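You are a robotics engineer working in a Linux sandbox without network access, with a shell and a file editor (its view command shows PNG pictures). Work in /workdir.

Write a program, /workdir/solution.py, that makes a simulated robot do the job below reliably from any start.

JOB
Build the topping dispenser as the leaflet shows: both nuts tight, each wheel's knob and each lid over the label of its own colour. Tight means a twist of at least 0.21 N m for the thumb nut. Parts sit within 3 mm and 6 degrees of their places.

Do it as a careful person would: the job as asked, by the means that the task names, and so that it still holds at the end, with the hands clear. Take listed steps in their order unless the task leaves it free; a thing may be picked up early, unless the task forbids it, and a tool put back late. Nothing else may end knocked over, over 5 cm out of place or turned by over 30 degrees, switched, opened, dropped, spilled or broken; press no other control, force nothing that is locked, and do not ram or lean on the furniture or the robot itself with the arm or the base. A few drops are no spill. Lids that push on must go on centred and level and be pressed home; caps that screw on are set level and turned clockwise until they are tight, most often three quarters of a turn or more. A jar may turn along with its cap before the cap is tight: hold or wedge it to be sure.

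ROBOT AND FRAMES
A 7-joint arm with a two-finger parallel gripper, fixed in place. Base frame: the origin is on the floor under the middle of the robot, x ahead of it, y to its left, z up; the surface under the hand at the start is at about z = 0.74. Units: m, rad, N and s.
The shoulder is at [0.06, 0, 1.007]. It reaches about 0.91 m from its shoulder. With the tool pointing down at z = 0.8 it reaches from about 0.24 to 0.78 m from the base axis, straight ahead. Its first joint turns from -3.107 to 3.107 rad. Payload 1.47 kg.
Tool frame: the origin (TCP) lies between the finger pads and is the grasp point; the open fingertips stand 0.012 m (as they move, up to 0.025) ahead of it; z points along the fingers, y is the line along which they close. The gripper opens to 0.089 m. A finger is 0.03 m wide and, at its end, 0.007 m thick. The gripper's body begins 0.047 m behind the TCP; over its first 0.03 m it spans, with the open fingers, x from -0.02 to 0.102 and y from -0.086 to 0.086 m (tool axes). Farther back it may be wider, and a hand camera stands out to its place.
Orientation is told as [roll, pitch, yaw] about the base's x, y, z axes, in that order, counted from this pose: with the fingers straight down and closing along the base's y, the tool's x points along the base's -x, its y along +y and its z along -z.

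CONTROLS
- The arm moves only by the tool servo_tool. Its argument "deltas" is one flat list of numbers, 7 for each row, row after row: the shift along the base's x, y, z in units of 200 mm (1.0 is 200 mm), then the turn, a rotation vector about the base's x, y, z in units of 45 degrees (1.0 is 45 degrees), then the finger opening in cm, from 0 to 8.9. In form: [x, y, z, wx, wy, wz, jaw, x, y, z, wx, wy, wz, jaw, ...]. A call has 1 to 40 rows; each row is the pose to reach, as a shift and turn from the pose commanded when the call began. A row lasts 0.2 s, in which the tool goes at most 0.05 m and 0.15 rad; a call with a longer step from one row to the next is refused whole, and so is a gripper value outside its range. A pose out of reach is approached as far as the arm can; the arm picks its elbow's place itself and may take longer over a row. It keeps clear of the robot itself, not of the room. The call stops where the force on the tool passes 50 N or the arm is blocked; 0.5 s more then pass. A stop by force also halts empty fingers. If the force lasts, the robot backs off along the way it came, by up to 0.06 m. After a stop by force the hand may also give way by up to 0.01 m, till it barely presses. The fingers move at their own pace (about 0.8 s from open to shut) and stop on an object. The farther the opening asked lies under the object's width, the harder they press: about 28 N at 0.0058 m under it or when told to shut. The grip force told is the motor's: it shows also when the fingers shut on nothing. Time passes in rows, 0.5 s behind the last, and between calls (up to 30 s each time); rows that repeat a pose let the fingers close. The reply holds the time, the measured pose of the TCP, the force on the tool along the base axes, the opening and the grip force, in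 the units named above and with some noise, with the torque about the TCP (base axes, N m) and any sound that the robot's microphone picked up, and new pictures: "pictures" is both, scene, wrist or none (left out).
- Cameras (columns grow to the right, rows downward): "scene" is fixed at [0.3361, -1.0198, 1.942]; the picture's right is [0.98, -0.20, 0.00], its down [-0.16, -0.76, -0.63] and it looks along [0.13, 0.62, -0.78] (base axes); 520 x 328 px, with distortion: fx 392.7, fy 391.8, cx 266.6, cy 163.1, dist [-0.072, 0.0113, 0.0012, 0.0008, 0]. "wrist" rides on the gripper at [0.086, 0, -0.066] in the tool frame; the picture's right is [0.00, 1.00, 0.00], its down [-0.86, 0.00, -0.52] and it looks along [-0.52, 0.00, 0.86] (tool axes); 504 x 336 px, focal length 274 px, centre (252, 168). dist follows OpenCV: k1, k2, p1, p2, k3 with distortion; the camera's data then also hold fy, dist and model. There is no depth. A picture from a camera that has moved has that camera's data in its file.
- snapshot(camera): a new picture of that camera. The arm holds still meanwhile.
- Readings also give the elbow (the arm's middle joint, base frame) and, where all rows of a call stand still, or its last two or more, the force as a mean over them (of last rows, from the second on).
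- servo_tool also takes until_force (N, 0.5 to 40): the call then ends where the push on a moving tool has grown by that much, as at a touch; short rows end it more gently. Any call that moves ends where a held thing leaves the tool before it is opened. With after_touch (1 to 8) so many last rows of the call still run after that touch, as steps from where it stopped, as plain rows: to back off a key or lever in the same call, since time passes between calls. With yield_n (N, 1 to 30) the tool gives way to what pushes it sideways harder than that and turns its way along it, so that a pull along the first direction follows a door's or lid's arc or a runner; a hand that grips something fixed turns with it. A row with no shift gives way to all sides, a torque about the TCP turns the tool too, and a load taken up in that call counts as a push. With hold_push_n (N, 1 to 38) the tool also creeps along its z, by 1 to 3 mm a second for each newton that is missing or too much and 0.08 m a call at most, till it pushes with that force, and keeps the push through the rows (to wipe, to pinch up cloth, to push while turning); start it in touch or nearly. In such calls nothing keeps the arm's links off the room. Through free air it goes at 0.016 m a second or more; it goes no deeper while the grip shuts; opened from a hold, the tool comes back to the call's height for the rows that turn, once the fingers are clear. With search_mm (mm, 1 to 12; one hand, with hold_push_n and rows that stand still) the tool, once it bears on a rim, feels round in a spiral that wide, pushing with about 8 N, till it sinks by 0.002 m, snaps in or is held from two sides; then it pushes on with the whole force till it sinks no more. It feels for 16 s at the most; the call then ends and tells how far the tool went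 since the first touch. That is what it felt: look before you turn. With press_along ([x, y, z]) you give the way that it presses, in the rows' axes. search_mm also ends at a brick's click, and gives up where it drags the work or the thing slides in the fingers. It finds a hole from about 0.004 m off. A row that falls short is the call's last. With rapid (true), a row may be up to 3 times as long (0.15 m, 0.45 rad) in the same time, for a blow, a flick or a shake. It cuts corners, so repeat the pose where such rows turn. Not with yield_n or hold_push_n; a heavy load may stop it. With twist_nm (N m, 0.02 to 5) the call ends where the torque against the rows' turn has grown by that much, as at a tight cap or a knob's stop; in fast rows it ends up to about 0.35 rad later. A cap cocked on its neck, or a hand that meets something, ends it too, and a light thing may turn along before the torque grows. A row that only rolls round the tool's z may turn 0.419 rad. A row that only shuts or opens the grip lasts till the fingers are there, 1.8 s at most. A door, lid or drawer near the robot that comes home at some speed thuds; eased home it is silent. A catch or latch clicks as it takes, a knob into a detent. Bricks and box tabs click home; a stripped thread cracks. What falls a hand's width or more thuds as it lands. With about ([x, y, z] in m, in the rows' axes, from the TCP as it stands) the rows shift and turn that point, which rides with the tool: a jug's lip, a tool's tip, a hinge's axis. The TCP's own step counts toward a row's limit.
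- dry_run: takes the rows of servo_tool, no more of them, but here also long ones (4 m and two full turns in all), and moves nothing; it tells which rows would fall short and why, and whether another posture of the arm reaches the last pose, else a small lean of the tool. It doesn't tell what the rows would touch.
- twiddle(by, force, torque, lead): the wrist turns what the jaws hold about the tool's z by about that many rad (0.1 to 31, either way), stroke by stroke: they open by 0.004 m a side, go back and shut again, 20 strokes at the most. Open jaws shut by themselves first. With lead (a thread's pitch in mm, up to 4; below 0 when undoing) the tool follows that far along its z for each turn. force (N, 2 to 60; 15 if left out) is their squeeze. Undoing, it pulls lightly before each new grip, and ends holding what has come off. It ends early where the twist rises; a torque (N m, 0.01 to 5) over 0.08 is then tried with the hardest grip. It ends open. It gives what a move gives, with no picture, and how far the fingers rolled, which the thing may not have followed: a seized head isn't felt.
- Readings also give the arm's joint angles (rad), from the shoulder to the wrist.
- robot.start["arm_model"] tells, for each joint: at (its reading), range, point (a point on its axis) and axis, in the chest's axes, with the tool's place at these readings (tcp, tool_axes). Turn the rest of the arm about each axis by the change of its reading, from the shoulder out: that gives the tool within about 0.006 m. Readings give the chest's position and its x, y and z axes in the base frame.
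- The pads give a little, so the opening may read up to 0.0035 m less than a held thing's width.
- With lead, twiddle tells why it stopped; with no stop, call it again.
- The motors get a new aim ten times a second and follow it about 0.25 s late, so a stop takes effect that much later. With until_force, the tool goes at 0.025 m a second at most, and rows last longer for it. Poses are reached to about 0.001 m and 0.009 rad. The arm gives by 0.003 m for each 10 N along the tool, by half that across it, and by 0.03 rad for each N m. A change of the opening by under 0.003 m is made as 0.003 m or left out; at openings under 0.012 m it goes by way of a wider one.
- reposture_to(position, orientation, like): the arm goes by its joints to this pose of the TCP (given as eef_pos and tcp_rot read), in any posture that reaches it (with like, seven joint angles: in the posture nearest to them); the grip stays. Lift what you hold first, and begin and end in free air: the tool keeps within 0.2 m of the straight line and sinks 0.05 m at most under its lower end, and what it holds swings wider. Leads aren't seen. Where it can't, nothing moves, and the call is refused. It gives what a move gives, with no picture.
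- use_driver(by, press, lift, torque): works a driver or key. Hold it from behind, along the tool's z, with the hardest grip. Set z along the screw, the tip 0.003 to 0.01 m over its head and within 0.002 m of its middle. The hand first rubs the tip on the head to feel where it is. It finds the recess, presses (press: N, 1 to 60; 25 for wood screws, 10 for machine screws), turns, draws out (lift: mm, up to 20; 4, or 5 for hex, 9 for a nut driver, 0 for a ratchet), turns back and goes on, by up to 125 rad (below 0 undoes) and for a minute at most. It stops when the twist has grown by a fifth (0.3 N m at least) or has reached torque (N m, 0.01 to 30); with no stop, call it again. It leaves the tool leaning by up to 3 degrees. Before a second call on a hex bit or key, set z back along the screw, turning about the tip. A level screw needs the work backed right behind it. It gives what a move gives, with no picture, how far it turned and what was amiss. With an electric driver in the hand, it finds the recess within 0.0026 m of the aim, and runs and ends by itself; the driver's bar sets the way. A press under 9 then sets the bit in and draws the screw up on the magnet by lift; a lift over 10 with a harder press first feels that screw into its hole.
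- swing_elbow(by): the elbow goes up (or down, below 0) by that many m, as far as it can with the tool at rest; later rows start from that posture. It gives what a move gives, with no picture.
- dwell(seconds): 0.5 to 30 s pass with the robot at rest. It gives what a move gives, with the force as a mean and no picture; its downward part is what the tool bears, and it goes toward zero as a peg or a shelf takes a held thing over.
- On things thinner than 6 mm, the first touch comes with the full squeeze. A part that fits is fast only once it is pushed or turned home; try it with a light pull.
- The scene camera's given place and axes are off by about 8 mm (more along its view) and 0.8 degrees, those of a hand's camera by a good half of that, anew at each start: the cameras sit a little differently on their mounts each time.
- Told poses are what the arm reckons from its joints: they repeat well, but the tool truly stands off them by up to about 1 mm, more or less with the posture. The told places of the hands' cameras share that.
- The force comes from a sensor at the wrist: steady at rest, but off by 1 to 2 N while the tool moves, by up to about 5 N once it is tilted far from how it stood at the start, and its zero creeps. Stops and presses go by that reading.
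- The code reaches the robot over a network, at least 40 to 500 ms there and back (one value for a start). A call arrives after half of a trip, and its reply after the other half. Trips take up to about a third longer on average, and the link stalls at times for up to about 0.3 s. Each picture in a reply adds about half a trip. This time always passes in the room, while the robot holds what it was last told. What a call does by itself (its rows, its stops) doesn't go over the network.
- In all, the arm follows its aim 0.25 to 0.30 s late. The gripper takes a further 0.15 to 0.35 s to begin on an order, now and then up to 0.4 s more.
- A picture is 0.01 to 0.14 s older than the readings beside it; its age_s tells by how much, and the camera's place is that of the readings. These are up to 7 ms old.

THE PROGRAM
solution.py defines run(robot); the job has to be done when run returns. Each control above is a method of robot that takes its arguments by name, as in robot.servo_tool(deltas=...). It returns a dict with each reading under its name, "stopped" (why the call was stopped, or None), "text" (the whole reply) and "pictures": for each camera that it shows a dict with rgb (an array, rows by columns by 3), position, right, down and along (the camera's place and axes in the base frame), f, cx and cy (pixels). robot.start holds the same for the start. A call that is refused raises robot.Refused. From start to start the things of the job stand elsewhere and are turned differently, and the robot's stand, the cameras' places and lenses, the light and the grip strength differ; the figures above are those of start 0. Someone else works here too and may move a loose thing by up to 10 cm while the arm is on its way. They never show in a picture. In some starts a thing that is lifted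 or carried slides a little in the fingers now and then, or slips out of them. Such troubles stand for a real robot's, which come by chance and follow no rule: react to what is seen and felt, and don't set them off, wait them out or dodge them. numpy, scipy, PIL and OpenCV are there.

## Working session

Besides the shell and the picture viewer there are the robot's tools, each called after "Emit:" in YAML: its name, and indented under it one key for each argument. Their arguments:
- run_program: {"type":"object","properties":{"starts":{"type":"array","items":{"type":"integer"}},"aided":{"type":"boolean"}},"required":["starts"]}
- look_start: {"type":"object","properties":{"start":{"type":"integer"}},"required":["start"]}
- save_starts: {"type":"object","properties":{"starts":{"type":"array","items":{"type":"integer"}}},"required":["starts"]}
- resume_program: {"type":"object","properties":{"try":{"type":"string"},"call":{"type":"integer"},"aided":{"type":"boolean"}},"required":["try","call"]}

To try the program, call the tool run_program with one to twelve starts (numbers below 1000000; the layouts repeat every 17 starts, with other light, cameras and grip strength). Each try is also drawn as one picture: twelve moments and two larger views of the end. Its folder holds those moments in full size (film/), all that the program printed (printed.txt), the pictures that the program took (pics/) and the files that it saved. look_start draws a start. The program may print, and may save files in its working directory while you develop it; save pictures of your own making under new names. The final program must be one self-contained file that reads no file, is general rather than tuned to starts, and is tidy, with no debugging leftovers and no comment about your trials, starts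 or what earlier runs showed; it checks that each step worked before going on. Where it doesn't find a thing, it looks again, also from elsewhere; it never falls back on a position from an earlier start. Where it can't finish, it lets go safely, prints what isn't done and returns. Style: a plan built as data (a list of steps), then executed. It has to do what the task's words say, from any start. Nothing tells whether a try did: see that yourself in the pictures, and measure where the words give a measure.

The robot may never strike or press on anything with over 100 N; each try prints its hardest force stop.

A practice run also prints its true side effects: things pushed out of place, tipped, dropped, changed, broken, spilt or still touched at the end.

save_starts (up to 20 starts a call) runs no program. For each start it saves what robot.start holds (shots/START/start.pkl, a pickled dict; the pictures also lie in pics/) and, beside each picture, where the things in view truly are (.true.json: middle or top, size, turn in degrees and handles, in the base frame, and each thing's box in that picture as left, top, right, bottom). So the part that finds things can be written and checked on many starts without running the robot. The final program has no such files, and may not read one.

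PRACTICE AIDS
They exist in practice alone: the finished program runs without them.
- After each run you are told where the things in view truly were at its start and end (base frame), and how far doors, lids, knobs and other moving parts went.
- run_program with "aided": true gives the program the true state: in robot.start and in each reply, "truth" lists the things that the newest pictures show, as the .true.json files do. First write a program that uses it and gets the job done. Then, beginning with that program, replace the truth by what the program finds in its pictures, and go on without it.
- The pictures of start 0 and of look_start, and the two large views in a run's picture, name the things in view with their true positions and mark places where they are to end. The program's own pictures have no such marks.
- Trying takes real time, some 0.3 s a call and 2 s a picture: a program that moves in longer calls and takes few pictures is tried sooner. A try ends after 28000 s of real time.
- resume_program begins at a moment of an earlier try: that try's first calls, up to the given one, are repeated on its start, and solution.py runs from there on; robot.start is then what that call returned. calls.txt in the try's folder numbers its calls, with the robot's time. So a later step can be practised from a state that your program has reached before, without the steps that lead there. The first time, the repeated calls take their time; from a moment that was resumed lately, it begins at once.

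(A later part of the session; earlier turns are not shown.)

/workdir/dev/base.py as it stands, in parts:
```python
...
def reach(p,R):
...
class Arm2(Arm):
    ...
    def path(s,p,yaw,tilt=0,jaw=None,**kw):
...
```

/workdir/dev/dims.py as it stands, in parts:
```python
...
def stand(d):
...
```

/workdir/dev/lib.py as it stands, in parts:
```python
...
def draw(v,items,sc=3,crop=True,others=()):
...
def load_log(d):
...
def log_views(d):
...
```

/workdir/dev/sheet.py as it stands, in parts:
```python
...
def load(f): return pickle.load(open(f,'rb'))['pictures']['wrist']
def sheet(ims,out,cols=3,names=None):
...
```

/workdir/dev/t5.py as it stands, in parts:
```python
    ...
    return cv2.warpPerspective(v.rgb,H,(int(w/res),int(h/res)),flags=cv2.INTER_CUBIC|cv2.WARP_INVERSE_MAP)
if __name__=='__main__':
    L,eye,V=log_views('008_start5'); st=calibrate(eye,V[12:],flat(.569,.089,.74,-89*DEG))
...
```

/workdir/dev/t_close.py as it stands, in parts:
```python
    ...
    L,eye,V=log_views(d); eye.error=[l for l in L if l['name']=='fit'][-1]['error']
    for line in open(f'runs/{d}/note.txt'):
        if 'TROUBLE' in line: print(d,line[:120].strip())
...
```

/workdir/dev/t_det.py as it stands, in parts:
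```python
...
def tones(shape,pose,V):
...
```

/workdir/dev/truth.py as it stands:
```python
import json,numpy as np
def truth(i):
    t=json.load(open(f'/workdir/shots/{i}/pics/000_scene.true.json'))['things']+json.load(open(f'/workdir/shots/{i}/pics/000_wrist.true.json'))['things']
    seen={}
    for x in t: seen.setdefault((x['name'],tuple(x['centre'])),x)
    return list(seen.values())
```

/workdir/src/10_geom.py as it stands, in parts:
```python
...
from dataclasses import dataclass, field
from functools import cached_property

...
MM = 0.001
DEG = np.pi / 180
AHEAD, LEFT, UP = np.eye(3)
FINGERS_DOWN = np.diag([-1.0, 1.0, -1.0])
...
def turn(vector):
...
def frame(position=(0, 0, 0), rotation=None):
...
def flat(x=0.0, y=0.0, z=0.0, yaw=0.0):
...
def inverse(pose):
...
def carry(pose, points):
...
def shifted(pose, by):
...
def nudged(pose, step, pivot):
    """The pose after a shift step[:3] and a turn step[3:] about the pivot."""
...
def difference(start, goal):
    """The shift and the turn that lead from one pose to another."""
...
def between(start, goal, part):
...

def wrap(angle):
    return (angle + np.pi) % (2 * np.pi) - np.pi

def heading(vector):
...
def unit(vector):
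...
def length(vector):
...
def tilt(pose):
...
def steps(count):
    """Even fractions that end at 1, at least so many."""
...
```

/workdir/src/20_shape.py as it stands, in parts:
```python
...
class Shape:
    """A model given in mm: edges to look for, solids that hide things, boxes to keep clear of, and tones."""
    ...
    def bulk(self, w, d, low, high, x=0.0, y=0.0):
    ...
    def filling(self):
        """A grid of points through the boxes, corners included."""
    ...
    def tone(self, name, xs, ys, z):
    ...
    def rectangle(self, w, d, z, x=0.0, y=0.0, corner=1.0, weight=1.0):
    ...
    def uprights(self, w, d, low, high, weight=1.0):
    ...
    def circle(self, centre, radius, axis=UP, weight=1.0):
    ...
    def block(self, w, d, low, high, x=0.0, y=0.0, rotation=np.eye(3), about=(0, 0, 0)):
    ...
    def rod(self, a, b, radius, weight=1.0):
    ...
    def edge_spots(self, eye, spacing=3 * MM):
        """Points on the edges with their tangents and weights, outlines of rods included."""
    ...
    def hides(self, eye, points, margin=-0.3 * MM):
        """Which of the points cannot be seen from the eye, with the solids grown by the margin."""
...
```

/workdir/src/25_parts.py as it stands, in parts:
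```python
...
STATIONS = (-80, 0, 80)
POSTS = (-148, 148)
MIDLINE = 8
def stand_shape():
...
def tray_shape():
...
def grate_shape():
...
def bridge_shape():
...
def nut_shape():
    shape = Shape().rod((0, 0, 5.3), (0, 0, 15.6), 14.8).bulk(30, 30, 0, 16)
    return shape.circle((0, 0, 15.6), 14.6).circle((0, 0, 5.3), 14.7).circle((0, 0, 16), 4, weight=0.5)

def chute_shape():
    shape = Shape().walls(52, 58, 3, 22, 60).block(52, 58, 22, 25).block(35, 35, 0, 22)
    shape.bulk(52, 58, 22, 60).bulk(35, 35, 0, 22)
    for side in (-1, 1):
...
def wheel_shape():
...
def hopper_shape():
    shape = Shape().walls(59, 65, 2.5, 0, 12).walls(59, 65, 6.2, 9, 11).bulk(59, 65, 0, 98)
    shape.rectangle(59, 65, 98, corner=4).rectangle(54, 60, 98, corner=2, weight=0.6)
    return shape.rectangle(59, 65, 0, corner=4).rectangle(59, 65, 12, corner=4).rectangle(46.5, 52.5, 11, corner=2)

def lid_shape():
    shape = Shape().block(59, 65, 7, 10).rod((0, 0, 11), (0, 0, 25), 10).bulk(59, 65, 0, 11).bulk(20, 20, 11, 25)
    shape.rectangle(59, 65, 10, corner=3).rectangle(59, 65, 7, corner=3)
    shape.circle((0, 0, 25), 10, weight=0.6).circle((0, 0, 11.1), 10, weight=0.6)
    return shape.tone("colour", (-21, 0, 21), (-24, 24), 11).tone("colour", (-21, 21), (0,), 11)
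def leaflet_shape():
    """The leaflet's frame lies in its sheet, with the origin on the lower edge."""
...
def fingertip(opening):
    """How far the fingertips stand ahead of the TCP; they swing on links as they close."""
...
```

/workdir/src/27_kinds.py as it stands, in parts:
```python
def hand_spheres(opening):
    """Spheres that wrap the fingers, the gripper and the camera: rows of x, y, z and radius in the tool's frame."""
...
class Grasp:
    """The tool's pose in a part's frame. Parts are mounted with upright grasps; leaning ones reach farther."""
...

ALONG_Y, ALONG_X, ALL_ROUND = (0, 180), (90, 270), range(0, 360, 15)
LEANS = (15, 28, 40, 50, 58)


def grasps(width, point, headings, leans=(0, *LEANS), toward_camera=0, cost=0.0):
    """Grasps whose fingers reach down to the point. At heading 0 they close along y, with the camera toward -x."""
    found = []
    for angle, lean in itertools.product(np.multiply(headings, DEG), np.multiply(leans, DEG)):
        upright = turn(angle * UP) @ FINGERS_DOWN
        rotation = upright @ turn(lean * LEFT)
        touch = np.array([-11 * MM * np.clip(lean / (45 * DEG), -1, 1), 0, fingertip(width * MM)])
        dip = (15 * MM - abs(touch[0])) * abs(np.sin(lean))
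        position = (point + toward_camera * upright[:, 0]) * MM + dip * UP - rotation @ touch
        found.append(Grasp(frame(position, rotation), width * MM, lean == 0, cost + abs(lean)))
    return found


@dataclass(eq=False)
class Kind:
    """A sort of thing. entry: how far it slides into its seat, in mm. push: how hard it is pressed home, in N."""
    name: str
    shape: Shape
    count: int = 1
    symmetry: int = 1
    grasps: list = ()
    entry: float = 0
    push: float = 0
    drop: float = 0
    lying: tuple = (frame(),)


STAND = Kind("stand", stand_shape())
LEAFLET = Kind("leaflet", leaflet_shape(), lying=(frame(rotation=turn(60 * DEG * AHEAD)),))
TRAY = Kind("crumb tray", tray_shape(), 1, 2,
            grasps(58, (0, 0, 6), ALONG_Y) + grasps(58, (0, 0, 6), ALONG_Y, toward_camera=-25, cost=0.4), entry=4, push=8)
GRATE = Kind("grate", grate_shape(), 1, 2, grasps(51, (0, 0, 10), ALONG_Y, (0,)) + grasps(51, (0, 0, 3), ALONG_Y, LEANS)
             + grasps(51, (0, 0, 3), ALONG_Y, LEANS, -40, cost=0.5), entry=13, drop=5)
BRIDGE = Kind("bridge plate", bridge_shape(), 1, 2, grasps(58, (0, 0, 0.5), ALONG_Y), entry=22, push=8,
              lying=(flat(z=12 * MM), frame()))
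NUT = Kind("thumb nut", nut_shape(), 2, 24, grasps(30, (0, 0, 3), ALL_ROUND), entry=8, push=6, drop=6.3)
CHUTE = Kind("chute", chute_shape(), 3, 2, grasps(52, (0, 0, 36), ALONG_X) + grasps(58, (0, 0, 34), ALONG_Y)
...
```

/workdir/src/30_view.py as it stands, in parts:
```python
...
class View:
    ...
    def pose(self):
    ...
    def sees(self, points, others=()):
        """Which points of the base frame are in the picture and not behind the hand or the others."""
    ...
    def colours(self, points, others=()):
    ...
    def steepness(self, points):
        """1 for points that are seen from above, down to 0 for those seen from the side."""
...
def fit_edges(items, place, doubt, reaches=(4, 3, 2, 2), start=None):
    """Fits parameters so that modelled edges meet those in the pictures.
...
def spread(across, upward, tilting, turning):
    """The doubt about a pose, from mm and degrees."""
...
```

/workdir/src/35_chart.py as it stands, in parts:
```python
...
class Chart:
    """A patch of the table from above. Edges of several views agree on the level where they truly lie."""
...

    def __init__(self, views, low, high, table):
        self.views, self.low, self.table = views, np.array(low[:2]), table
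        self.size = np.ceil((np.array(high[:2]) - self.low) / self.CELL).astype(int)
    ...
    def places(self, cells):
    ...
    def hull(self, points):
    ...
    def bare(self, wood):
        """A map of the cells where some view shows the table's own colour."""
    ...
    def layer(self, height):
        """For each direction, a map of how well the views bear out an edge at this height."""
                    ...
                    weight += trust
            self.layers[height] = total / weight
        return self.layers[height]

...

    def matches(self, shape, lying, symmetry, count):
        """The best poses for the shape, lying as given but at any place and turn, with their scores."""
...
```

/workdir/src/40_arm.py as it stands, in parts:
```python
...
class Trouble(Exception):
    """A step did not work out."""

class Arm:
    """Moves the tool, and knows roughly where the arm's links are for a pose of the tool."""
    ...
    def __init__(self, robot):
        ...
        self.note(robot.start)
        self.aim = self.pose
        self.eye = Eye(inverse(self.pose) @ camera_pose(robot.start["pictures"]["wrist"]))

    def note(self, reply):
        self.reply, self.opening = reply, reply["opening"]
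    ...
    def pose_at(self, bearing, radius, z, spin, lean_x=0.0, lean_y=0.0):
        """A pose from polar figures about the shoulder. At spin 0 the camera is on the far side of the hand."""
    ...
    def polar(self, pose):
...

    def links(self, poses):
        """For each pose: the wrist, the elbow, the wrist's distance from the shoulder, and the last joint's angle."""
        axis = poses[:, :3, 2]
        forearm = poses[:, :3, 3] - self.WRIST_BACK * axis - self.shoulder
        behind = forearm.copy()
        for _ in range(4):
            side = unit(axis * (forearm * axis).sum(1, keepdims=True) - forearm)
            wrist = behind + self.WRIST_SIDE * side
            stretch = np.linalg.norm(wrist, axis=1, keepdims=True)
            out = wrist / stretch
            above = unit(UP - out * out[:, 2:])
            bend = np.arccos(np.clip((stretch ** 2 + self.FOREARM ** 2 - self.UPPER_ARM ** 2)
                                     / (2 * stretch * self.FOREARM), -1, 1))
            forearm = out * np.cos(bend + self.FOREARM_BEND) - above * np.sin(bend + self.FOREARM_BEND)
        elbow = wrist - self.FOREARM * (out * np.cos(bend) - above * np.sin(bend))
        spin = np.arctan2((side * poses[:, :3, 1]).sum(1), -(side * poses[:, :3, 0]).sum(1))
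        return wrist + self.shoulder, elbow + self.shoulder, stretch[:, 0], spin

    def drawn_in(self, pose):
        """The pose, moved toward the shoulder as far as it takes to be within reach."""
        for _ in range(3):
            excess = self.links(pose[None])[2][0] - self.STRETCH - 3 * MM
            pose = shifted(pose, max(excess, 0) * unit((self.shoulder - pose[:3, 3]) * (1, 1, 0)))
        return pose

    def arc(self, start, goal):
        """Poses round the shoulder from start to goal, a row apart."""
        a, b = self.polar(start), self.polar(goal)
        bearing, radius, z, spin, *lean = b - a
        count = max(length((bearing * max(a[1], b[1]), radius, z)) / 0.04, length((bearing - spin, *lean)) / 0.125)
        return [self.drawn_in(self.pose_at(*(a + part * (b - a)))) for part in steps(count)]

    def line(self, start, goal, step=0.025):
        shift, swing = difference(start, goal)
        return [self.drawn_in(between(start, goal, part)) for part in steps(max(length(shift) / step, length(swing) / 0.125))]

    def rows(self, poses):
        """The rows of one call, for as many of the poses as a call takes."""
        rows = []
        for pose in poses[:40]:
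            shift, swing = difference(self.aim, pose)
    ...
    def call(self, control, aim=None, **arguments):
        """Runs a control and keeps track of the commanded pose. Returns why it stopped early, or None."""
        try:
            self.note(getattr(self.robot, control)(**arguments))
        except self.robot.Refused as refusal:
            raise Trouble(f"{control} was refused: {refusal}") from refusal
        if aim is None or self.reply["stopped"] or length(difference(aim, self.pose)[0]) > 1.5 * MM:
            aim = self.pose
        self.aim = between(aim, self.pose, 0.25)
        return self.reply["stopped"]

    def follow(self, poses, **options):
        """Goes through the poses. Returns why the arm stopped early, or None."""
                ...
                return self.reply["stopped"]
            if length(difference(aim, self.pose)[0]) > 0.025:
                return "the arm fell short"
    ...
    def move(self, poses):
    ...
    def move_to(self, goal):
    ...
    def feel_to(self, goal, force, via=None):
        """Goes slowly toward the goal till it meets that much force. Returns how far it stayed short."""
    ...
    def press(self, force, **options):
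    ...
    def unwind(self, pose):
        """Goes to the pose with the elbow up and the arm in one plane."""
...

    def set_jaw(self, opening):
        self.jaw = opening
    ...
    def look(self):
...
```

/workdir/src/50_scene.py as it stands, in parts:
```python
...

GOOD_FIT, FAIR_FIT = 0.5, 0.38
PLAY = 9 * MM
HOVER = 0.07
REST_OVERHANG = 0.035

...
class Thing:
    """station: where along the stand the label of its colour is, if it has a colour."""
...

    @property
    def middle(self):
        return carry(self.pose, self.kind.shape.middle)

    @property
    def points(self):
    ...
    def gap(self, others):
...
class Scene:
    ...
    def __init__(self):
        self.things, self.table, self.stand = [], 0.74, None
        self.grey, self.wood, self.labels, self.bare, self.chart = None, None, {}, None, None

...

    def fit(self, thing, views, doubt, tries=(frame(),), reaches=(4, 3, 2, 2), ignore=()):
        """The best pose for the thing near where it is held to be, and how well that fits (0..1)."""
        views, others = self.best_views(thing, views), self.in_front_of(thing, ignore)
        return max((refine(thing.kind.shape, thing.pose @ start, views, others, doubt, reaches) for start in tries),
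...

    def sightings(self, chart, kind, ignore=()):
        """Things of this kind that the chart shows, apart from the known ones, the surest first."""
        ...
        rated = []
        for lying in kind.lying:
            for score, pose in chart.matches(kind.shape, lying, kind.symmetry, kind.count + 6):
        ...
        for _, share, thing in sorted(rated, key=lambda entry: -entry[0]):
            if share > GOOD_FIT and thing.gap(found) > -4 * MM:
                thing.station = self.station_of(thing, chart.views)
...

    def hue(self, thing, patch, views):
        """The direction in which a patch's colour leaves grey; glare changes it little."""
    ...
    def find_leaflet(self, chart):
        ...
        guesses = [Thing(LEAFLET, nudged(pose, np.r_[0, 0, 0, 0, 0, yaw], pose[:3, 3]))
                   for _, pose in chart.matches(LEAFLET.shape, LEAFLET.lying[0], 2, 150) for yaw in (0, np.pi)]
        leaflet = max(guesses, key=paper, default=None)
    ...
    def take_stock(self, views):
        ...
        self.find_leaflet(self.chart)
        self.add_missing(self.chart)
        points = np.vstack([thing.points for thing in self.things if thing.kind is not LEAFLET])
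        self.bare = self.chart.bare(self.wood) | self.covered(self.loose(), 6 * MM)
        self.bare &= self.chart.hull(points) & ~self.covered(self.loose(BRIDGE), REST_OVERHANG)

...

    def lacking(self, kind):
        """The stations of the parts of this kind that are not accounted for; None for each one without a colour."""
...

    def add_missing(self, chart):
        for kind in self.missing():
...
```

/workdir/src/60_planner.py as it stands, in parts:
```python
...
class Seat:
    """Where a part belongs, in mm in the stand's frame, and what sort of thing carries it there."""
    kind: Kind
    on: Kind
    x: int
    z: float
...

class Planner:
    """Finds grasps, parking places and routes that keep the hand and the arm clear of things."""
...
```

View /workdir/v/ih.png

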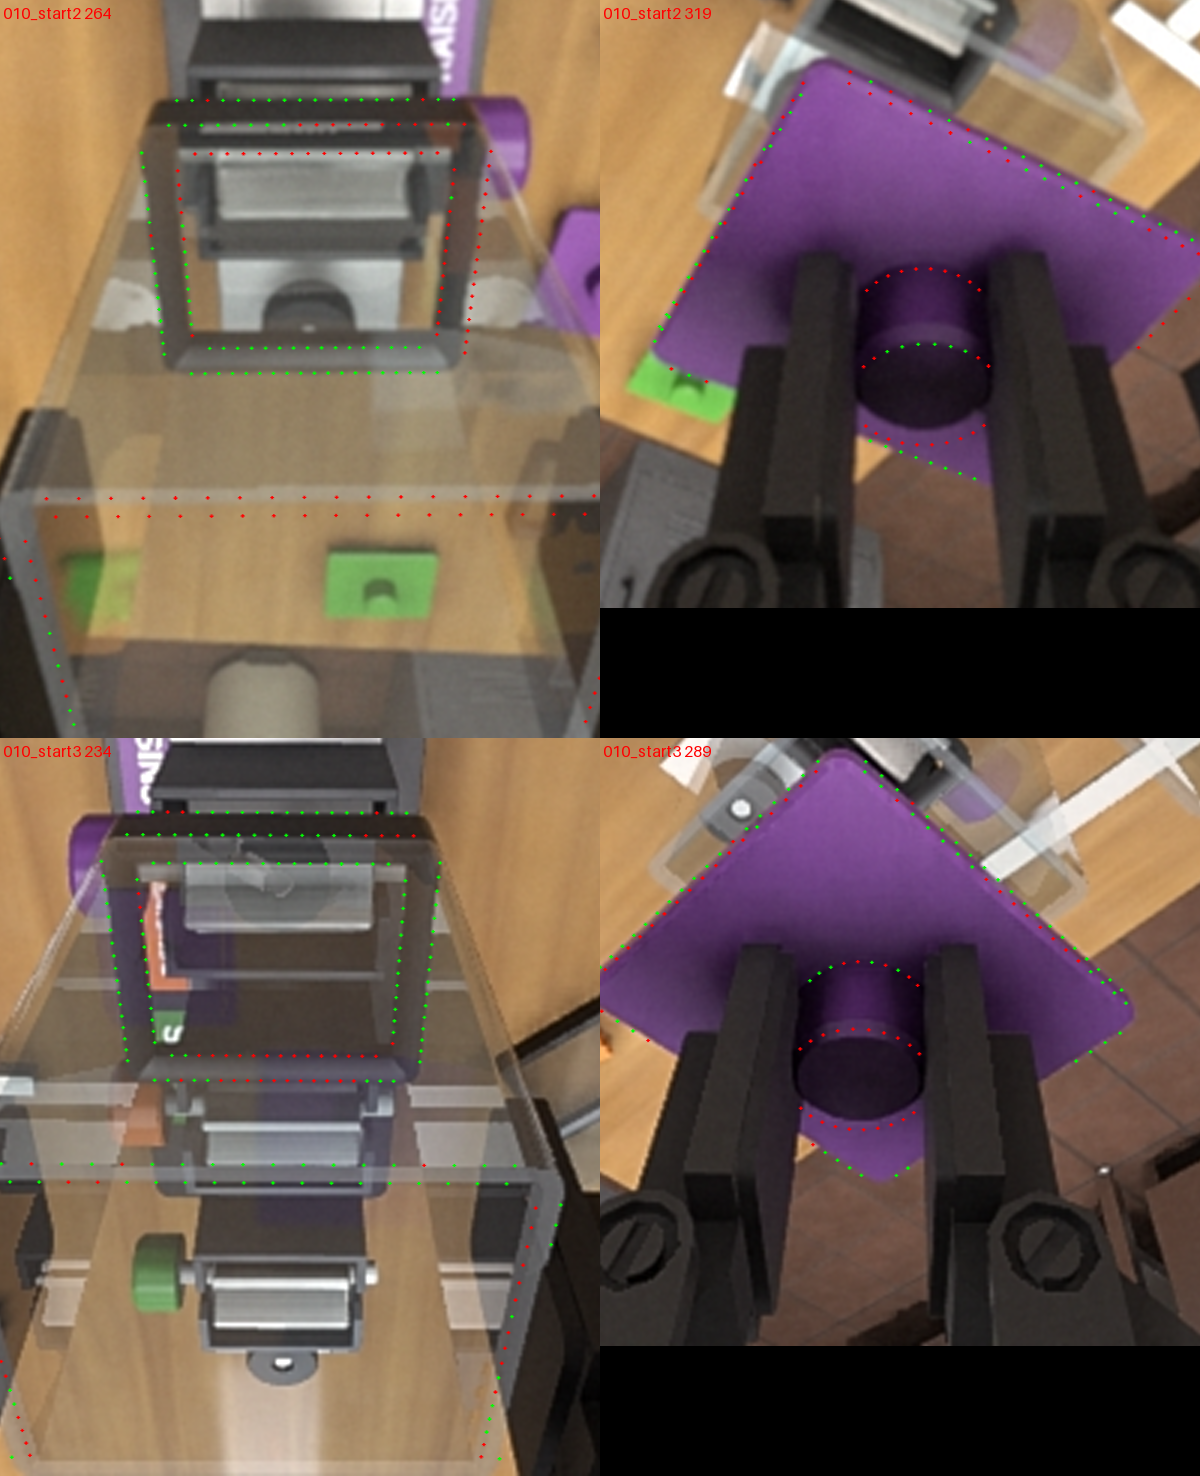

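```bash
cd /workdir
cat > dev/t_elbow.py <<'E'
import sys; sys.path.insert(0,'/workdir/dev')
from lib import *
from types import SimpleNamespace as NS
for d in sys.argv[1:]:
    L=[l for l in load_log(d) if 'reply' in l]
    arm=Arm(NS(start=L[0]['reply'])); out=[]
    for l in L[3:]:
        r=l['reply']; arm.note(r); w,e,st,sp=arm.links(arm.pose[None]); q=r['joint angles']
        out.append((l['n'],length(e[0]-r['elbow']),q[0]-arm.polar(arm.pose)[0],q[2],q[4],sp[0]-q[6],r['elbow'][2]))
    o=np.array(out); print(d,'max abs',np.abs(o).max(0)[1:],'p90',np.percentile(np.abs(o),90,axis=0)[1:],'min elbow z',o[:,6].min()); print(o[::25,1].round(2))
E
python dev/t_elbow.py 010_start2 010_start3 010_start15
```

```text
010_start2 max abs [0.071 0.967 1.051 0.672 6.047 1.304] p90 [0.037 0.491 0.539 0.271 0.13  1.292] min elbow z 1.0719
[0.   0.01 0.04 0.04 0.05 0.02 0.   0.   0.01 0.   0.03 0.03 0.04 0.   0.  ]
010_start3 max abs [0.23  1.376 1.271 0.592 6.117 1.304] p90 [0.05  0.48  0.565 0.376 0.197 1.296] min elbow z 1.052
[0.   0.01 0.03 0.01 0.03 0.   0.   0.   0.03 0.   0.01 0.   0.   0.01]
010_start15 max abs [0.213 2.804 2.63  0.951 0.633 1.305] p90 [0.124 2.101 2.041 0.586 0.426 1.304] min elbow z 1.1389
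[0.   0.03 0.16 0.06 0.08 0.01 0.   0.01 0.   0.   0.   0.01 0.01 0.01]
```

```bash
cd /workdir && python - <<'E'
p='src/25_parts.py'; s=open(p).read()
s=s.replace("""    return shape.circle((0, 0, 15.6), 14.6).circle((0, 0, 5.3), 14.7).circle((0, 0, 16), 4, weight=0.5)""",
"""    shape.rod((0, 0, 0), (0, 0, 5), 8, weight=0.5).circle((0, 0, 0), 8, weight=0.5).circle((0, 0, 0), 4, weight=0.5)
    return shape.circle((0, 0, 15.6), 14.6).circle((0, 0, 5.3), 14.7).circle((0, 0, 16), 4, weight=0.5)""")
s=s.replace("""block(52, 58, 22, 25).block(35, 35, 0, 22)
    shape.bulk(52, 58, 22, 60).bulk(35, 35, 0, 22)""","""block(52, 58, 22, 25).block(34, 34, 8, 22).block(30, 30, 0, 8)
    shape.bulk(52, 58, 22, 60).bulk(35, 35, 0, 22).rectangle(30, 30, 0, weight=0.6).uprights(34.5, 34.5, 8, 22, 0.6)""")
s=s.replace(""".rectangle(54, 60, 98, corner=2, weight=0.6)
""",""".rectangle(54, 60, 98, corner=2, weight=0.6).uprights(58, 64, 14, 96, 0.5)
""")
s=s.replace("""    shape.rectangle(59, 65, 10, corner=3).rectangle(59, 65, 7, corner=3)
    shape.circle((0, 0, 25), 10, weight=0.6)""","""    shape.rectangle(58.6, 64.6, 10, corner=3).rectangle(59, 65, 7.3, corner=3)
    shape.rectangle(53, 59, 0, corner=3, weight=0.6).rectangle(48, 54, 0, corner=2, weight=0.6)
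    shape.circle((0, 0, 25), 9.2, weight=0.6)""")
open(p,'w').write(s)

p='src/27_kinds.py'; s=open(p).read()
a=s.index("ALONG_Y, ALONG_X")
s=s[:a]+'''ALONG_Y, ALONG_X, ALL_ROUND = (0, 180), (90, 270), range(0, 360, 15)
LEANS = (15, 28, 40, 50, 58, -15, -28)


def grasps(width, point, headings, leans=(0, *LEANS), toward_camera=0, cost=0.0):
    """Grasps whose fingers reach down to the point. At heading 0 they close along y, with the camera toward -x."""
    found = []
    for angle, lean in itertools.product(np.multiply(headings, DEG), np.multiply(leans, DEG)):
        upright = turn(angle * UP) @ FINGERS_DOWN
        rotation = upright @ turn(lean * LEFT)
        touch = np.array([-11 * MM * np.clip(lean / (45 * DEG), -1, 1), 0, fingertip(width * MM)])
        dip = (15 * MM - abs(touch[0])) * abs(np.sin(lean))
        position = (point + toward_camera * upright[:, 0]) * MM + dip * UP - rotation @ touch
        found.append(Grasp(frame(position, rotation), width * MM, lean == 0, cost))
    return found


def rescues(width, point, headings, reaches=((0, 4),), leans=range(-170, 181, 10)):
    """Grasps from all round the point, for a part that has fallen over; it lies so far aside and behind the fingertips."""
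    found = []
    for angle, lean, (aside, behind) in itertools.product(headings, leans, reaches):
        rotation = turn(angle * DEG * UP) @ FINGERS_DOWN @ turn(lean * DEG * LEFT)
        touch = aside * MM, 0, fingertip(width * MM) - behind * MM
        found.append(Grasp(frame(np.multiply(point, MM) - rotation @ touch, rotation), width * MM, False,
                           0.8 + 0.02 * (abs(aside) - behind)))
    return found


def attitudes(tilts, headings=(0,)):
    """Upright, and tipped by each of the tilts toward each of the headings."""
    return [np.eye(3)] + [turn(by * DEG * AHEAD) @ turn(angle * DEG * UP) for by in tilts for angle in headings]


ON_A_SIDE = attitudes((90,), (0, 90))
ASKEW = attitudes((6, 13, 22), (0, 60, 90, 120))
ANY_WAY = attitudes((18, 35, 50, 64, 78, 90, 106, 125, 145, 163), range(0, 180, 30)) + attitudes((180,))[1:]


@dataclass(eq=False)
class Kind:
    """A sort of thing.

    entry: how far it slides into its seat; drop: how far above the seat it is let go (mm); push: how hard it is
    pressed home (N); laid: how it lies at first; fallen: how it may lie after a fall; stages: how it may be put
    down on the way to standing upright again.
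    """
    name: str
    shape: Shape
    count: int = 1
    symmetry: int = 1
    grasps: list = ()
    entry: float = 0
    push: float = 0
    drop: float = 0
    laid: tuple = (frame(),)
    fallen: list = ()
    stages: list = field(default_factory=lambda: attitudes(()))

    def lying(self, attitude, height=0.0):
        """The pose in this attitude with the middle over the origin and the lowest point at the height."""
        middle = attitude @ self.shape.middle
        return frame((*-middle[:2], height - (self.shape.filling @ attitude[2]).min()), attitude)


STAND = Kind("stand", stand_shape())
LEAFLET = Kind("leaflet", leaflet_shape(), laid=(frame(rotation=turn(60 * DEG * AHEAD)),))
HAND = Kind("hand", Shape().bulk(140, 170, -250, 25, x=35))
TRAY = Kind("crumb tray", tray_shape(), 1, 2, entry=4, push=8, fallen=ASKEW, grasps=[
    *grasps(58, (0, 0, 6), ALONG_Y),
    *grasps(58, (0, 0, 6), ALONG_Y, toward_camera=-25, cost=0.4)])
GRATE = Kind("grate", grate_shape(), 1, 2, entry=13, drop=5, fallen=ASKEW, grasps=[
    *grasps(51, (0, 0, 10), ALONG_Y, (0,)),
    *grasps(51, (0, 0, 3), ALONG_Y, LEANS),
    *grasps(51, (0, 0, 3), ALONG_Y, LEANS, -40, cost=0.5)])
BRIDGE = Kind("bridge plate", bridge_shape(), 1, 2, entry=22, push=8, laid=(flat(z=12 * MM), frame()), fallen=ASKEW, grasps=[
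    *grasps(58, (0, 0, -1), ALONG_Y, (0,)),
    *grasps(58, (0, 0, 2), ALONG_Y, cost=0.2)])
NUT = Kind("thumb nut", nut_shape(), 2, 24, entry=8, push=6, drop=6.3,
           fallen=attitudes((20, 35, 60, 90, 120, 150, 180)), stages=ON_A_SIDE[:2], grasps=[
    *grasps(30, (0, 0, 3), ALL_ROUND),
    *rescues(30, (0, 0, 10), ALL_ROUND, ((0, 5), (-6, 7), (6, 7)), (-150, -120, -90, -60, -30, 30, 60, 90, 120, 150, 180))])
CHUTE = Kind("chute", chute_shape(), 3, 2, entry=22, push=12, fallen=ANY_WAY, stages=ON_A_SIDE, grasps=[
    *grasps(52, (0, 0, 36), ALONG_X), *grasps(52, (0, 0, 46), ALONG_X, (0,), cost=0.4),
    *grasps(58, (0, 0, 34), ALONG_Y), *grasps(58, (0, 0, 46), ALONG_Y, (0,), cost=0.5),
    *rescues(52, (0, 0, 39), ALONG_X), *rescues(58, (0, 0, 39), ALONG_Y)])
WHEEL = Kind("paddle wheel", wheel_shape(), 3, 1, entry=31, fallen=attitudes((-90, -60, -35, -15, 15, 35, 60, 90)), grasps=[
    *grasps(26, (0, -39, 9), ALONG_X, (0,)),
    *grasps(26, (0, -36, 4), ALONG_X, LEANS),
    *rescues(26, (0, -35, 17), ALONG_X, ((0, 7),), range(-80, 81, 20))])
HOPPER = Kind("hopper", hopper_shape(), 3, 2, entry=9, push=20, fallen=ANY_WAY, stages=ON_A_SIDE, grasps=[
    *grasps(65, (0, 0, 70), ALONG_Y), *grasps(65, (0, 0, 66), ALONG_Y, (50, 58), -15, 0.4),
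    *grasps(59, (0, 0, 76), ALONG_X, cost=0.2), *grasps(59, (0, 0, 66), ALONG_X, (50, 58), -15, 0.4),
    *rescues(65, (0, 0, 49), ALONG_Y, ((0, 2),)), *rescues(59, (0, 0, 49), ALONG_X, ((0, 2),)),
    *rescues(65, (0, 0, 70), ALONG_Y, ((0, -4),), range(-100, 101, 10)),
    *rescues(59, (0, 0, 70), ALONG_X, ((0, -4),), range(-100, 101, 10))])
LID = Kind("lid", lid_shape(), 3, 2, entry=7, push=20, fallen=ANY_WAY, stages=attitudes((25, 45, 55), (0, 90)), grasps=[
    *grasps(20, (0, 0, 12.5), ALL_ROUND),
    *rescues(65, (0, 0, 9), ALONG_Y, ((0, 3), (-8, 3))), *rescues(59, (0, 0, 9), ALONG_X, ((0, 3), (-8, 3)))])
PARTS = (BRIDGE, GRATE, TRAY, HOPPER, CHUTE, LID, WHEEL, NUT)


'''
open(p,'w').write(s)

p='src/35_chart.py'; s=open(p).read()
s=s.replace('''lie."""
    CELL''','''lie.

    Edges in the known things are left out.
    """
    CELL''')
s=s.replace("""low, high, table):
        self.views, self.low, self.table = views, np.array(low[:2]), table""","""low, high, table, known=()):
        self.views, self.low, self.table, self.known = views, np.array(low[:2]), table, known""")
s=s.replace("""            self.layers[height] = total / weight
""","""            for thing in self.known:
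                if thing.points[:, 2].min() - 3 * MM < self.table + height < thing.points[:, 2].max() + 3 * MM:
                    rows, columns = np.nonzero(ndimage.binary_dilation(self.hull(thing.points), iterations=2))
                    points = np.c_[self.places(np.c_[columns, rows]), np.full(len(rows), self.table + height)]
                    total[:, rows, columns] *= thing.distance(points) > 3 * MM
            self.layers[height] = total / weight
""")
a=s.index("    def matches(")
s=s[:a]+'''    def matches(self, shape, lying, symmetry, count, rises=(0,)):
        """The best poses for the shape with their scores: lying as given or higher by a rise, at any place and turn."""
        eye = carry(inverse(lying), 3 * UP)
        points, tangents, weights = shape.edge_spots(eye)
        seen = ~shape.hides(eye, points, 0.1 * MM) | ~shape.hides(eye, points + 0.6 * MM * unit(eye), 0.1 * MM)
        points, tangents = carry(lying, points), tangents @ lying[:3, :3].T
        chosen = np.flatnonzero(seen & (np.abs(tangents[:, 2]) < 0.75) & (weights >= 0.5))
        chosen = chosen[np.linspace(0, len(chosen) - 1, min(len(chosen), 70)).astype(int)]
        points, ways, weights = points[chosen], heading(tangents[chosen].T), weights[chosen] / weights[chosen].sum()
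        radius = np.linalg.norm(points[:, :2], axis=1).max()
        pad, found = int(radius / self.CELL) + 2, []
        yaws = np.linspace(0, 2 * np.pi / symmetry, int(np.ceil(np.pi * radius / self.CELL / symmetry)), endpoint=False)
        for rise in rises:
            heights = np.round((points[:, 2] + rise) / (2 * MM) + 0.01).astype(int).tolist()
            layers = {h: np.pad(self.layer(h * 2 * MM), ((0, 0), (pad, pad), (pad, pad))) for h in set(heights)}
            (wide, high), (best, best_yaw) = self.size.tolist(), np.zeros((2, *self.size[::-1]), np.float32)
            for yaw in yaws:
                score = np.zeros_like(best)
                cells = np.round(carry(flat(yaw=yaw), points)[:, :2] / self.CELL).astype(int) + pad
                turned = np.round((ways + yaw) / np.pi * self.WAYS).astype(int) % self.WAYS
                for (x, y), way, h, weight in zip(cells.tolist(), turned.tolist(), heights, weights.tolist()):
                    cv2.scaleAdd(layers[h][way, y:y + high, x:x + wide], weight, score, score)
                best_yaw[score > best] = yaw
                best = np.maximum(best, score)
            rows, columns = np.nonzero((best == cv2.dilate(best, np.ones((7, 7)))) & (best > 0.05))
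            order = np.argsort(-best[rows, columns])[:count]
            found += [(best[y, x], flat(*self.places((x, y)), self.table + rise, best_yaw[y, x]) @ lying)
                      for y, x in zip(rows[order], columns[order])]
        return found


'''
open(p,'w').write(s)

p='src/50_scene.py'; s=open(p).read()
s=s.replace("for lying in kind.lying:","for lying in kind.laid:").replace("LEAFLET.lying[0]","LEAFLET.laid[0]")
s=s.replace('''    def hue(self''','''    def rummage(self, kind, views, centre, reach, rises):
        """Guesses at a stray part near the centre, lying any way so far above the table: (fit, thing), the best first."""
        reach += np.linalg.norm(kind.shape.filling - kind.shape.middle, axis=1).max()
        chart = Chart(views, centre - reach, centre + reach, self.table, self.things)
        matches = [match for attitude in kind.fallen for match in chart.matches(kind.shape, kind.lying(attitude), 1, 3, rises)]
        tried, guesses = [], []
        for score, pose in sorted(matches, key=lambda match: -match[0])[:300]:
            thing = Thing(kind, pose)
            if len(tried) < 50 and sum(length(thing.middle - middle) < 0.04 for middle in tried) < 30 and self.has_room(thing, 8):
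                tried.append(thing.middle)
                thing.pose, share = self.fit(thing, views, spread(4, 5, 12, 8), reaches=(7, 5, 4, 3, 2, 2))
                if self.has_room(thing, 5):
                    guesses.append((score, share, thing))
        return [guess[1:] for guess in sorted(guesses, key=lambda guess: -0.3 * guess[0] - guess[1])]

    def has_room(self, thing, overlap):
        """Whether the thing lies in neither the table nor another thing, but for an overlap in mm; hollow ones take more."""
        return thing.points[:, 2].min() > self.table - (overlap + 2) * MM and all(
            thing.gap([other]) > -(overlap + 15 * (other.kind in (CHUTE, HOPPER))) * MM for other in self.things)

    def hue(self''')
open(p,'w').write(s)
E
cat > dev/t_rum.py <<'E'
import sys; sys.path.insert(0,'/workdir/dev')
from lib import *
KINDS={k.name:k for k in PARTS+(STAND,LEAFLET)}
def scene_from(L,eye,n):
    st=[l for l in L if l['name']=='state' and l['n']<=n][-1]; sc=Scene(); eye.error=st['error']
    sc.things=[Thing(KINDS[a],b,c,d) for a,b,c,d in st['things']]; sc.stand=sc.things[0]
    for k,v in st['attrs'].items(): setattr(sc,k,v)
    low,size=st['chart']; sc.chart=Chart([],low,low+1,sc.table); sc.chart.size=size; sc.bare=np.unpackbits(st['bare'])[:size.prod()].reshape(size[::-1])>0
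    return sc
def say(G): return ' | '.join(f'{s:.2f} {np.round(t.middle*1000)} t{tilt(t.pose)/DEG:.0f}' for s,t in G)
def distinct(G,n=3):
    out=[]
    for s,t in G:
        if all(length(t.middle-u.middle)>.003 or abs(tilt(t.pose)-tilt(u.pose))>.1 for _,u in out): out.append((s,t))
    return out[:n]
if __name__=='__main__':
    ims=[]
    L,eye,V=log_views('010_start15'); sc=scene_from(L,eye,262); p=np.array([.6385,.0164,.8])
    sc.things.remove(min(sc.loose(HOPPER),key=lambda t:length(t.middle-p))); W=[v for v in V if 262<v.n<=281]
    t0=time.time(); G=sc.rummage(HOPPER,W,p,.2,(0,.008,.016)); print(round(time.time()-t0),say(distinct(G)))
    ims.append(draw(sc.best_views(G[0][1],W)[1],outlines([G[0][1]])))
    for d,ns in (('011_start6',(170,178,187,196,214)),('011_start26',(218,227))):
        L,eye,V=log_views(d); eye.error=[l for l in L if l['name']=='fit'][-1]['error']
        lines=open(f'runs/{d}/note.txt').read().split('\n'); n0=[int(l[1:l.index(']')]) for l in lines if 'SWEEP' in l][0]
        S=[v for v in V if v.n>n0][:12]; sc=Scene(); sc.table=float(lines[0].split('(')[1].split(')')[0].split(',')[2])/1000
        X=[(n,eval(l[l.index('{'):])) for n in ns for l in lines if l.startswith(f'[{n}] CLOSE')]
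        if d=='011_start6': X.append((214,dict(name='thumb nut',centre=[.59,-.015,.75],tilt=180)))
        for n,x in X:
            k=[k for k in PARTS if x['name'].endswith(k.name)][0]; c=np.array(x['centre']); print(x['name'],c,x['tilt'])
            t0=time.time(); G=sc.rummage(k,sc.best_views(Thing(k,frame(c)),S,8),c,.03,(0,.008,.016)); print('  far',round(time.time()-t0),say(distinct(G)))
            C=[v for v in V if v.n>n][:4]
            t0=time.time(); G=sc.rummage(k,C,c,.03,(0,.008,.016)); print('  near',round(time.time()-t0),say(distinct(G)))
            ims.append(draw(C[3],outlines([G[0][1]])))
    sheet(ims,'v/rum.png',3)
E
python dev/t_rum.py
```

```text
28 0.58 [ 576. -102.  771.] t90 | 0.44 [ 574. -115.  771.] t90 | 0.42 [ 462. -114.  803.] t176
chute [0.588 0.466 0.767] 64
  far 6 0.72 [589. 468. 768.] t64 | 0.67 [589. 464. 771.] t64 | 0.62 [607. 476. 778.] t118
  near 6 0.69 [588. 467. 768.] t65 | 0.61 [606. 476. 777.] t115 | 0.40 [582. 465. 771.] t76
hopper [0.743 0.336 0.769] 90
  far 9 0.62 [743. 337. 771.] t90 | 0.49 [753. 329. 771.] t90 | 0.38 [790. 405. 809.] t122
  near 9 0.51 [743. 337. 771.] t90 | 0.42 [754. 328. 770.] t92 | 0.40 [741. 335. 778.] t91
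chute [0.411 0.25  0.769] 90
  far 6 0.80 [412. 250. 769.] t90 | 0.63 [433. 243. 769.] t90 | 0.48 [432. 241. 772.] t90
  near 6 0.78 [412. 251. 769.] t90 | 0.61 [432. 244. 769.] t90 | 0.50 [411. 248. 772.] t89
green hopper lid [0.698 0.212 0.755] 145
  far 5 0.69 [698. 213. 755.] t146 | 0.58 [696. 212. 757.] t144 | 0.57 [698. 215. 751.] t157
  near 6 0.64 [698. 213. 754.] t145 | 0.55 [701. 209. 762.] t35 | 0.53 [699. 214. 757.] t144
hopper [0.585 0.078 0.78 ] 79
  far 9 0.61 [586.  78. 780.] t79 | 0.43 [590.  79. 780.] t90 | 0.43 [590.  82. 777.] t93
  near 10 0.57 [586.  78. 779.] t79 | 0.54 [574.  75. 780.] t101 | 0.30 [589.  79. 776.] t91
thumb nut [ 0.59  -0.015  0.75 ] 180
  far 2 0.74 [598. -19. 748.] t175 | 0.75 [599. -19. 744.] t6 | 0.67 [598. -17. 750.] t25
  near 2 0.71 [598. -19. 743.] t1 | 0.70 [598. -19. 747.] t176 | 0.56 [598. -19. 749.] t156
purple hopper lid [0.697 0.531 0.753] 180
  far 4 0.67 [699. 530. 751.] t178 | 0.62 [696. 529. 751.] t171 | 0.56 [696. 530. 752.] t165
  near 5 0.53 [698. 531. 750.] t178 | 0.51 [697. 531. 752.] t167 | 0.46 [695. 528. 756.] t176
chute [0.445 0.215 0.78 ] 143
  far 6 0.58 [445. 217. 780.] t142 | 0.41 [445. 220. 782.] t136 | 0.41 [445. 221. 785.] t141
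  near 6 0.64 [445. 216. 778.] t144 | 0.41 [446. 212. 777.] t144 | 0.36 [441. 219. 787.] t79
```

```bash
cd /workdir && python - <<'E'
p='src/40_arm.py'; s=open(p).read()
a=s.index("    def links("); b=s.index("    def rows(")
s=s[:a]+'''    def links(self, poses):
        """The arm's posture for each pose, with the elbow up."""
        axis = poses[:, :3, 2]
        forearm = poses[:, :3, 3] - self.WRIST_BACK * axis - self.shoulder
        behind = forearm.copy()
        for _ in range(4):
            side = unit(axis * (forearm * axis).sum(1, keepdims=True) - forearm)
            wrist = behind + self.WRIST_SIDE * side
            stretch = np.linalg.norm(wrist, axis=1, keepdims=True)
            out = wrist / stretch
            above = unit(UP - out * out[:, 2:])
            slope = np.arccos(np.clip((stretch ** 2 + self.FOREARM ** 2 - self.UPPER_ARM ** 2)
                                      / (2 * stretch * self.FOREARM), -1, 1))
            forearm = out * np.cos(slope + self.FOREARM_BEND) - above * np.sin(slope + self.FOREARM_BEND)
        elbow = wrist - self.FOREARM * (out * np.cos(slope) - above * np.sin(slope))
        across = np.cross(out, above)
        return Posture(wrist + self.shoulder, elbow + self.shoulder, stretch[:, 0],
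                       bend=(axis * np.cross(forearm, across)).sum(1) + 0.6 * np.abs((axis * across).sum(1)),
                       spin=np.arctan2((side * poses[:, :3, 1]).sum(1), -(side * poses[:, :3, 0]).sum(1)))

    def wound_up(self):
        """Whether the elbow or the shoulder has drifted far from the usual posture."""
        return (length(self.links(self.pose[None]).elbow[0] - self.reply["elbow"]) > 0.07
                or abs(self.reply["joint angles"][0] - self.polar(self.pose)[0]) > 1.2)

    def drawn_in(self, poses):
        """The poses, each moved toward the shoulder as far as it takes to be within reach."""
        poses = np.array(poses)
        for _ in range(3):
            excess = np.maximum(self.links(poses).stretch - self.STRETCH - 3 * MM, 0)
            poses[:, :2, 3] += excess[:, None] * unit(self.shoulder[:2] - poses[:, :2, 3])
        return poses

    def ends(self, start, goal):
        """Polar figures for a move from here, with the spins on the same side of its limit as the last joint."""
        a, b = self.polar(start), self.polar(goal)
        for figures, joint in ((a, self.reply["joint angles"][6]), (b, self.links(goal[None]).spin[0])):
            figures[3] = joint + wrap(figures[3] - joint)
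        return a, b

    def arc(self, start, goal):
        """Poses round the shoulder from start to goal, a row apart."""
        a, b = self.ends(start, goal)
        bearing, radius, z, spin, *lean = b - a
        count = max(length((bearing * max(a[1], b[1]), radius, z)) / 0.04, length((bearing - spin, *lean)) / 0.125)
        return list(self.drawn_in([self.pose_at(*(a + part * (b - a))) for part in steps(count)]))

    def line(self, start, goal, step=0.025):
        return list(self.drawn_in(straight(start, goal, step)))

'''+s[b:]
s=s.replace('''class Arm:''','''@dataclass
class Posture:
    """stretch: from shoulder to wrist; bend: how far the hand is from pointing along the forearm; spin: the last joint."""
    wrist: np.ndarray
    elbow: np.ndarray
    stretch: np.ndarray
    bend: np.ndarray
    spin: np.ndarray


class Arm:''')
s=s.replace('''or None."""
        while poses:''','''or None."""
        poses = [pose for a, b in itertools.pairwise([self.aim, *poses]) for pose in straight(a, b, 0.047, 0.145)]
        while poses:''')
s=s.replace("""        if aim is None or self.reply""","""        self.aim = self.pose
        if "left the tool" in (self.reply["stopped"] or ""):
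            raise Trouble("the part slipped out of the fingers")
        if aim is None or self.reply""")
s=s.replace("""        if aim is None or self.reply["stopped"] or length(difference(aim, self.pose)[0]) > 1.5 * MM:
            aim = self.pose
        self.aim = between(aim, self.pose, 0.25)
""","""        if aim is not None and not self.reply["stopped"] and near(aim, self.pose, 1.5 * MM, 1.5 * DEG):
            self.aim = between(aim, self.pose, 0.25)
""")
s=s.replace("if length(difference(aim, self.pose)[0]) > 0.025:","if not near(aim, self.pose, 0.025, 12 * DEG):")
s=s.replace('''    def set_jaw(self''','''    @property
    def squeezing(self):
        return self.opening > self.jaw + 3 * MM

    def set_jaw(self''')
open(p,'w').write(s)

p='src/10_geom.py'; s=open(p).read()
s=s.replace('''def wrap(angle):''','''def near(one, other, distance, angle):
    shift, swing = difference(one, other)
    return length(shift) < distance and length(swing) < angle


def straight(start, goal, distance, angle=0.125):
    """Poses from start to goal that are at most this far apart."""
    shift, swing = difference(start, goal)
    return [between(start, goal, part) for part in steps(max(length(shift) / distance, length(swing) / angle))]


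def wrap(angle):''')
open(p,'w').write(s)

p='src/27_kinds.py'; s=open(p).read()
s=s.replace("ON_A_SIDE = attitudes((90,), (0, 90))\n","""ON_A_SIDE = [(attitude, 0) for attitude in attitudes((90,), (0, 90))[1:]]
TIPPING = [(attitude, height * MM) for by, height in ((25, 3), (45, 3), (45, 15), (55, 15), (55, 28))
           for attitude in attitudes((by,), (0, 90))[1:]]
""")
s=s.replace("ON_A_SIDE[:2]","ON_A_SIDE[:1]").replace("stages=attitudes((25, 45, 55), (0, 90))","stages=TIPPING")
s=s.replace("stages: list = field(default_factory=lambda: attitudes(()))","stages: list = ()")
s=s.replace("""stages: how it may be put
    down on the way to standing upright again.""","""stages: in which attitudes
    and how high it may be let go on the way to standing upright again.""")
open(p,'w').write(s)

p='src/50_scene.py'; s=open(p).read()
s=s.replace("self.grey, self.wood, self.labels, self.bare, self.chart = None, None, {}, None, None","self.grey, self.wood, self.labels = None, None, {}\n        self.chart, self.area, self.bare = None, None, None")
s=s.replace("""        self.bare = self.chart.bare(self.wood) | self.covered(self.loose(), 6 * MM)
        self.bare &= self.chart.hull(points) & ~""","""        self.area = self.chart.hull(points)
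        self.bare = self.chart.bare(self.wood) | self.covered(self.loose(), 6 * MM)
        self.bare &= self.area & ~""")
s=s.replace("def fit(self, thing, views, doubt, tries=(frame(),), reaches=(4, 3, 2, 2), ignore=()):","def fit(self, thing, views, doubt, tries=(frame(),), reaches=(4, 3, 2, 2), ignore=(), count=5):")
s=s.replace("views, others = self.best_views(thing, views), ","views, others = self.best_views(thing, views, count), ")
s=s.replace("def sightings(self, chart, kind, ignore=()):","def sightings(self, chart, kind, ignore=(), least=GOOD_FIT):").replace("if share > GOOD_FIT and thing.gap(found)","if share > least and thing.gap(found)")
a=s.index("    def rummage("); b=s.index("    def has_room(")
s=s[:a]+'''    def rummage(self, kind, views, centre, reach, rises):
        """Guesses at a stray part near the centre, lying any way at one of these heights over the table."""
        reach += np.linalg.norm(kind.shape.filling - kind.shape.middle, axis=1).max()
        chart = Chart(views, centre - reach, centre + reach, self.table, self.things)
        matches = [match for attitude in kind.fallen for match in chart.matches(kind.shape, kind.lying(attitude), 1, 3, rises)]
        guesses = []
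        for _, pose in sorted(matches, key=lambda match: -match[0])[:300]:
            thing = Thing(kind, pose)
            rivals = sum(length(thing.middle - guess.middle) < 0.04 for guess in guesses)
            if len(guesses) < 50 and rivals < 30 and self.has_room(thing, 8):
                guesses.append(thing)
        return guesses

    def weigh(self, guesses, views):
        """Fits the guesses to the views. Returns pairs of merit and thing, the best first."""
        rated = []
        for guess in guesses:
            pose, share = self.fit(guess, views, spread(4, 5, 12, 8), reaches=(7, 5, 4, 3, 2, 2), count=7)
            thing = Thing(guess.kind, pose)
            if self.has_room(thing, 5):
                rated.append((share - self.oddness(thing, views), thing))
        return sorted(rated, key=lambda pair: -pair[0])

    def oddness(self, thing, views):
        """How much speaks against a pose: it sinks into the table, rests on nothing, or has its dark end the wrong way."""
        height = thing.points[:, 2].min() - self.table
        oddness = 30 * max(-height - 2 * MM, 0) * (thing.kind is not WHEEL)
        oddness += 0.04 * (min(height, thing.gap(self.things)) > 3 * MM)
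        if "dark" in thing.kind.shape.tones:
            dark, clear = (np.vstack([view.colours(carry(thing.pose, thing.kind.shape.tones[patch])) for view in views])
                           for patch in ("dark", "clear"))
            oddness += 0.2 * (dark.sum() * len(clear) > 0.85 * clear.sum() * len(dark))
        return oddness

    def settle(self, thing, views):
        """Sets a thing that all but stands on the table exactly so, and reads its colour."""
        lean = abs(np.arcsin(thing.pose[2, 1])) if thing.kind is WHEEL else tilt(thing.pose)
        level = flat(*thing.middle[:2], self.table, heading(thing.pose[:, 1]) - 90 * DEG) @ thing.kind.lying(np.eye(3))
        if lean < (1.5 if thing.kind.long else 6) * DEG and abs(Thing(thing.kind, level).middle[2] - thing.middle[2]) < 2.5 * MM:
            thing.pose = self.fit(Thing(thing.kind, level), views, spread(2, 0, 0, 3))[0]
        thing.station = self.station_of(thing, views)

'''+s[b:]
a=s.index("    def add_missing(")
s=s[:a]+'''    def gone(self, thing, views):
        """Whether the views show the thing's place well, and the thing is not there."""
        others = self.in_front_of(thing)
        shown = sum(view.sees(thing.points, others).mean() * view.steepness(thing.middle) for view in views)
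        return shown > 1.2 and self.fit(thing, views, spread(1, 1, 1, 1))[1] < FAIR_FIT

    def move_dispenser(self, change):
        for thing in self.built():
            thing.pose = change @ thing.pose

    def follow_dispenser(self, views):
        """Corrects the place of the stand and of all that is mounted on it. Returns how well they fit the views."""
        pairs, pivot = list(itertools.product(views, self.built())), views[0].tool[:3, 3]
        step, share, _ = fit_edges([(view, thing.kind.shape, self.in_front_of(thing)) for view, thing in pairs],
                                   lambda x: [inverse(view.pose) @ nudged(thing.pose, x, pivot) for view, thing in pairs],
                                   spread(1, 0, 0, 0.1))
        if share < POOR_FIT:
            raise Trouble("the stand is not where it was")
        self.move_dispenser(nudged(frame(), step, pivot))
        return share

    def review(self, views):
        """Finds the stand again if it has been moved, and forgets the loose things that are no longer in their places."""
        if self.gone(self.stand, views):
            chart = self.chart_of(views, self.stand.middle, 0.35)
            for stand in self.sightings(chart, STAND, self.things, FAIR_FIT)[:1]:
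                self.move_dispenser(stand.pose @ inverse(self.stand.pose))
        self.things = self.without(*(thing for thing in self.loose() if self.gone(thing, views)))


'''
s=s.replace("""        self.add_missing(self.chart)
""","""        for kind in PARTS:
            for thing in self.sightings(self.chart, kind):
                if thing.station in self.lacking(kind):
                    self.things.append(thing)
        self.chart.layers.clear()
""")
s=s.replace("GOOD_FIT, FAIR_FIT = 0.5, 0.38","GOOD_FIT, FAIR_FIT, POOR_FIT = 0.5, 0.38, 0.27")
s=s.replace("HOVER = 0.07\n","HOVER, LIFT = 0.07, 0.045\n")
open(p,'w').write(s)

p='src/27_kinds.py'; s=open(p).read()
s=s.replace('''    def lying(self''','''    @property
    def long(self):
        return self.shape.filling[:, 0].max() > 0.1

    def lying(self''')
open(p,'w').write(s)
p='src/25_parts.py'; s=open(p).read()
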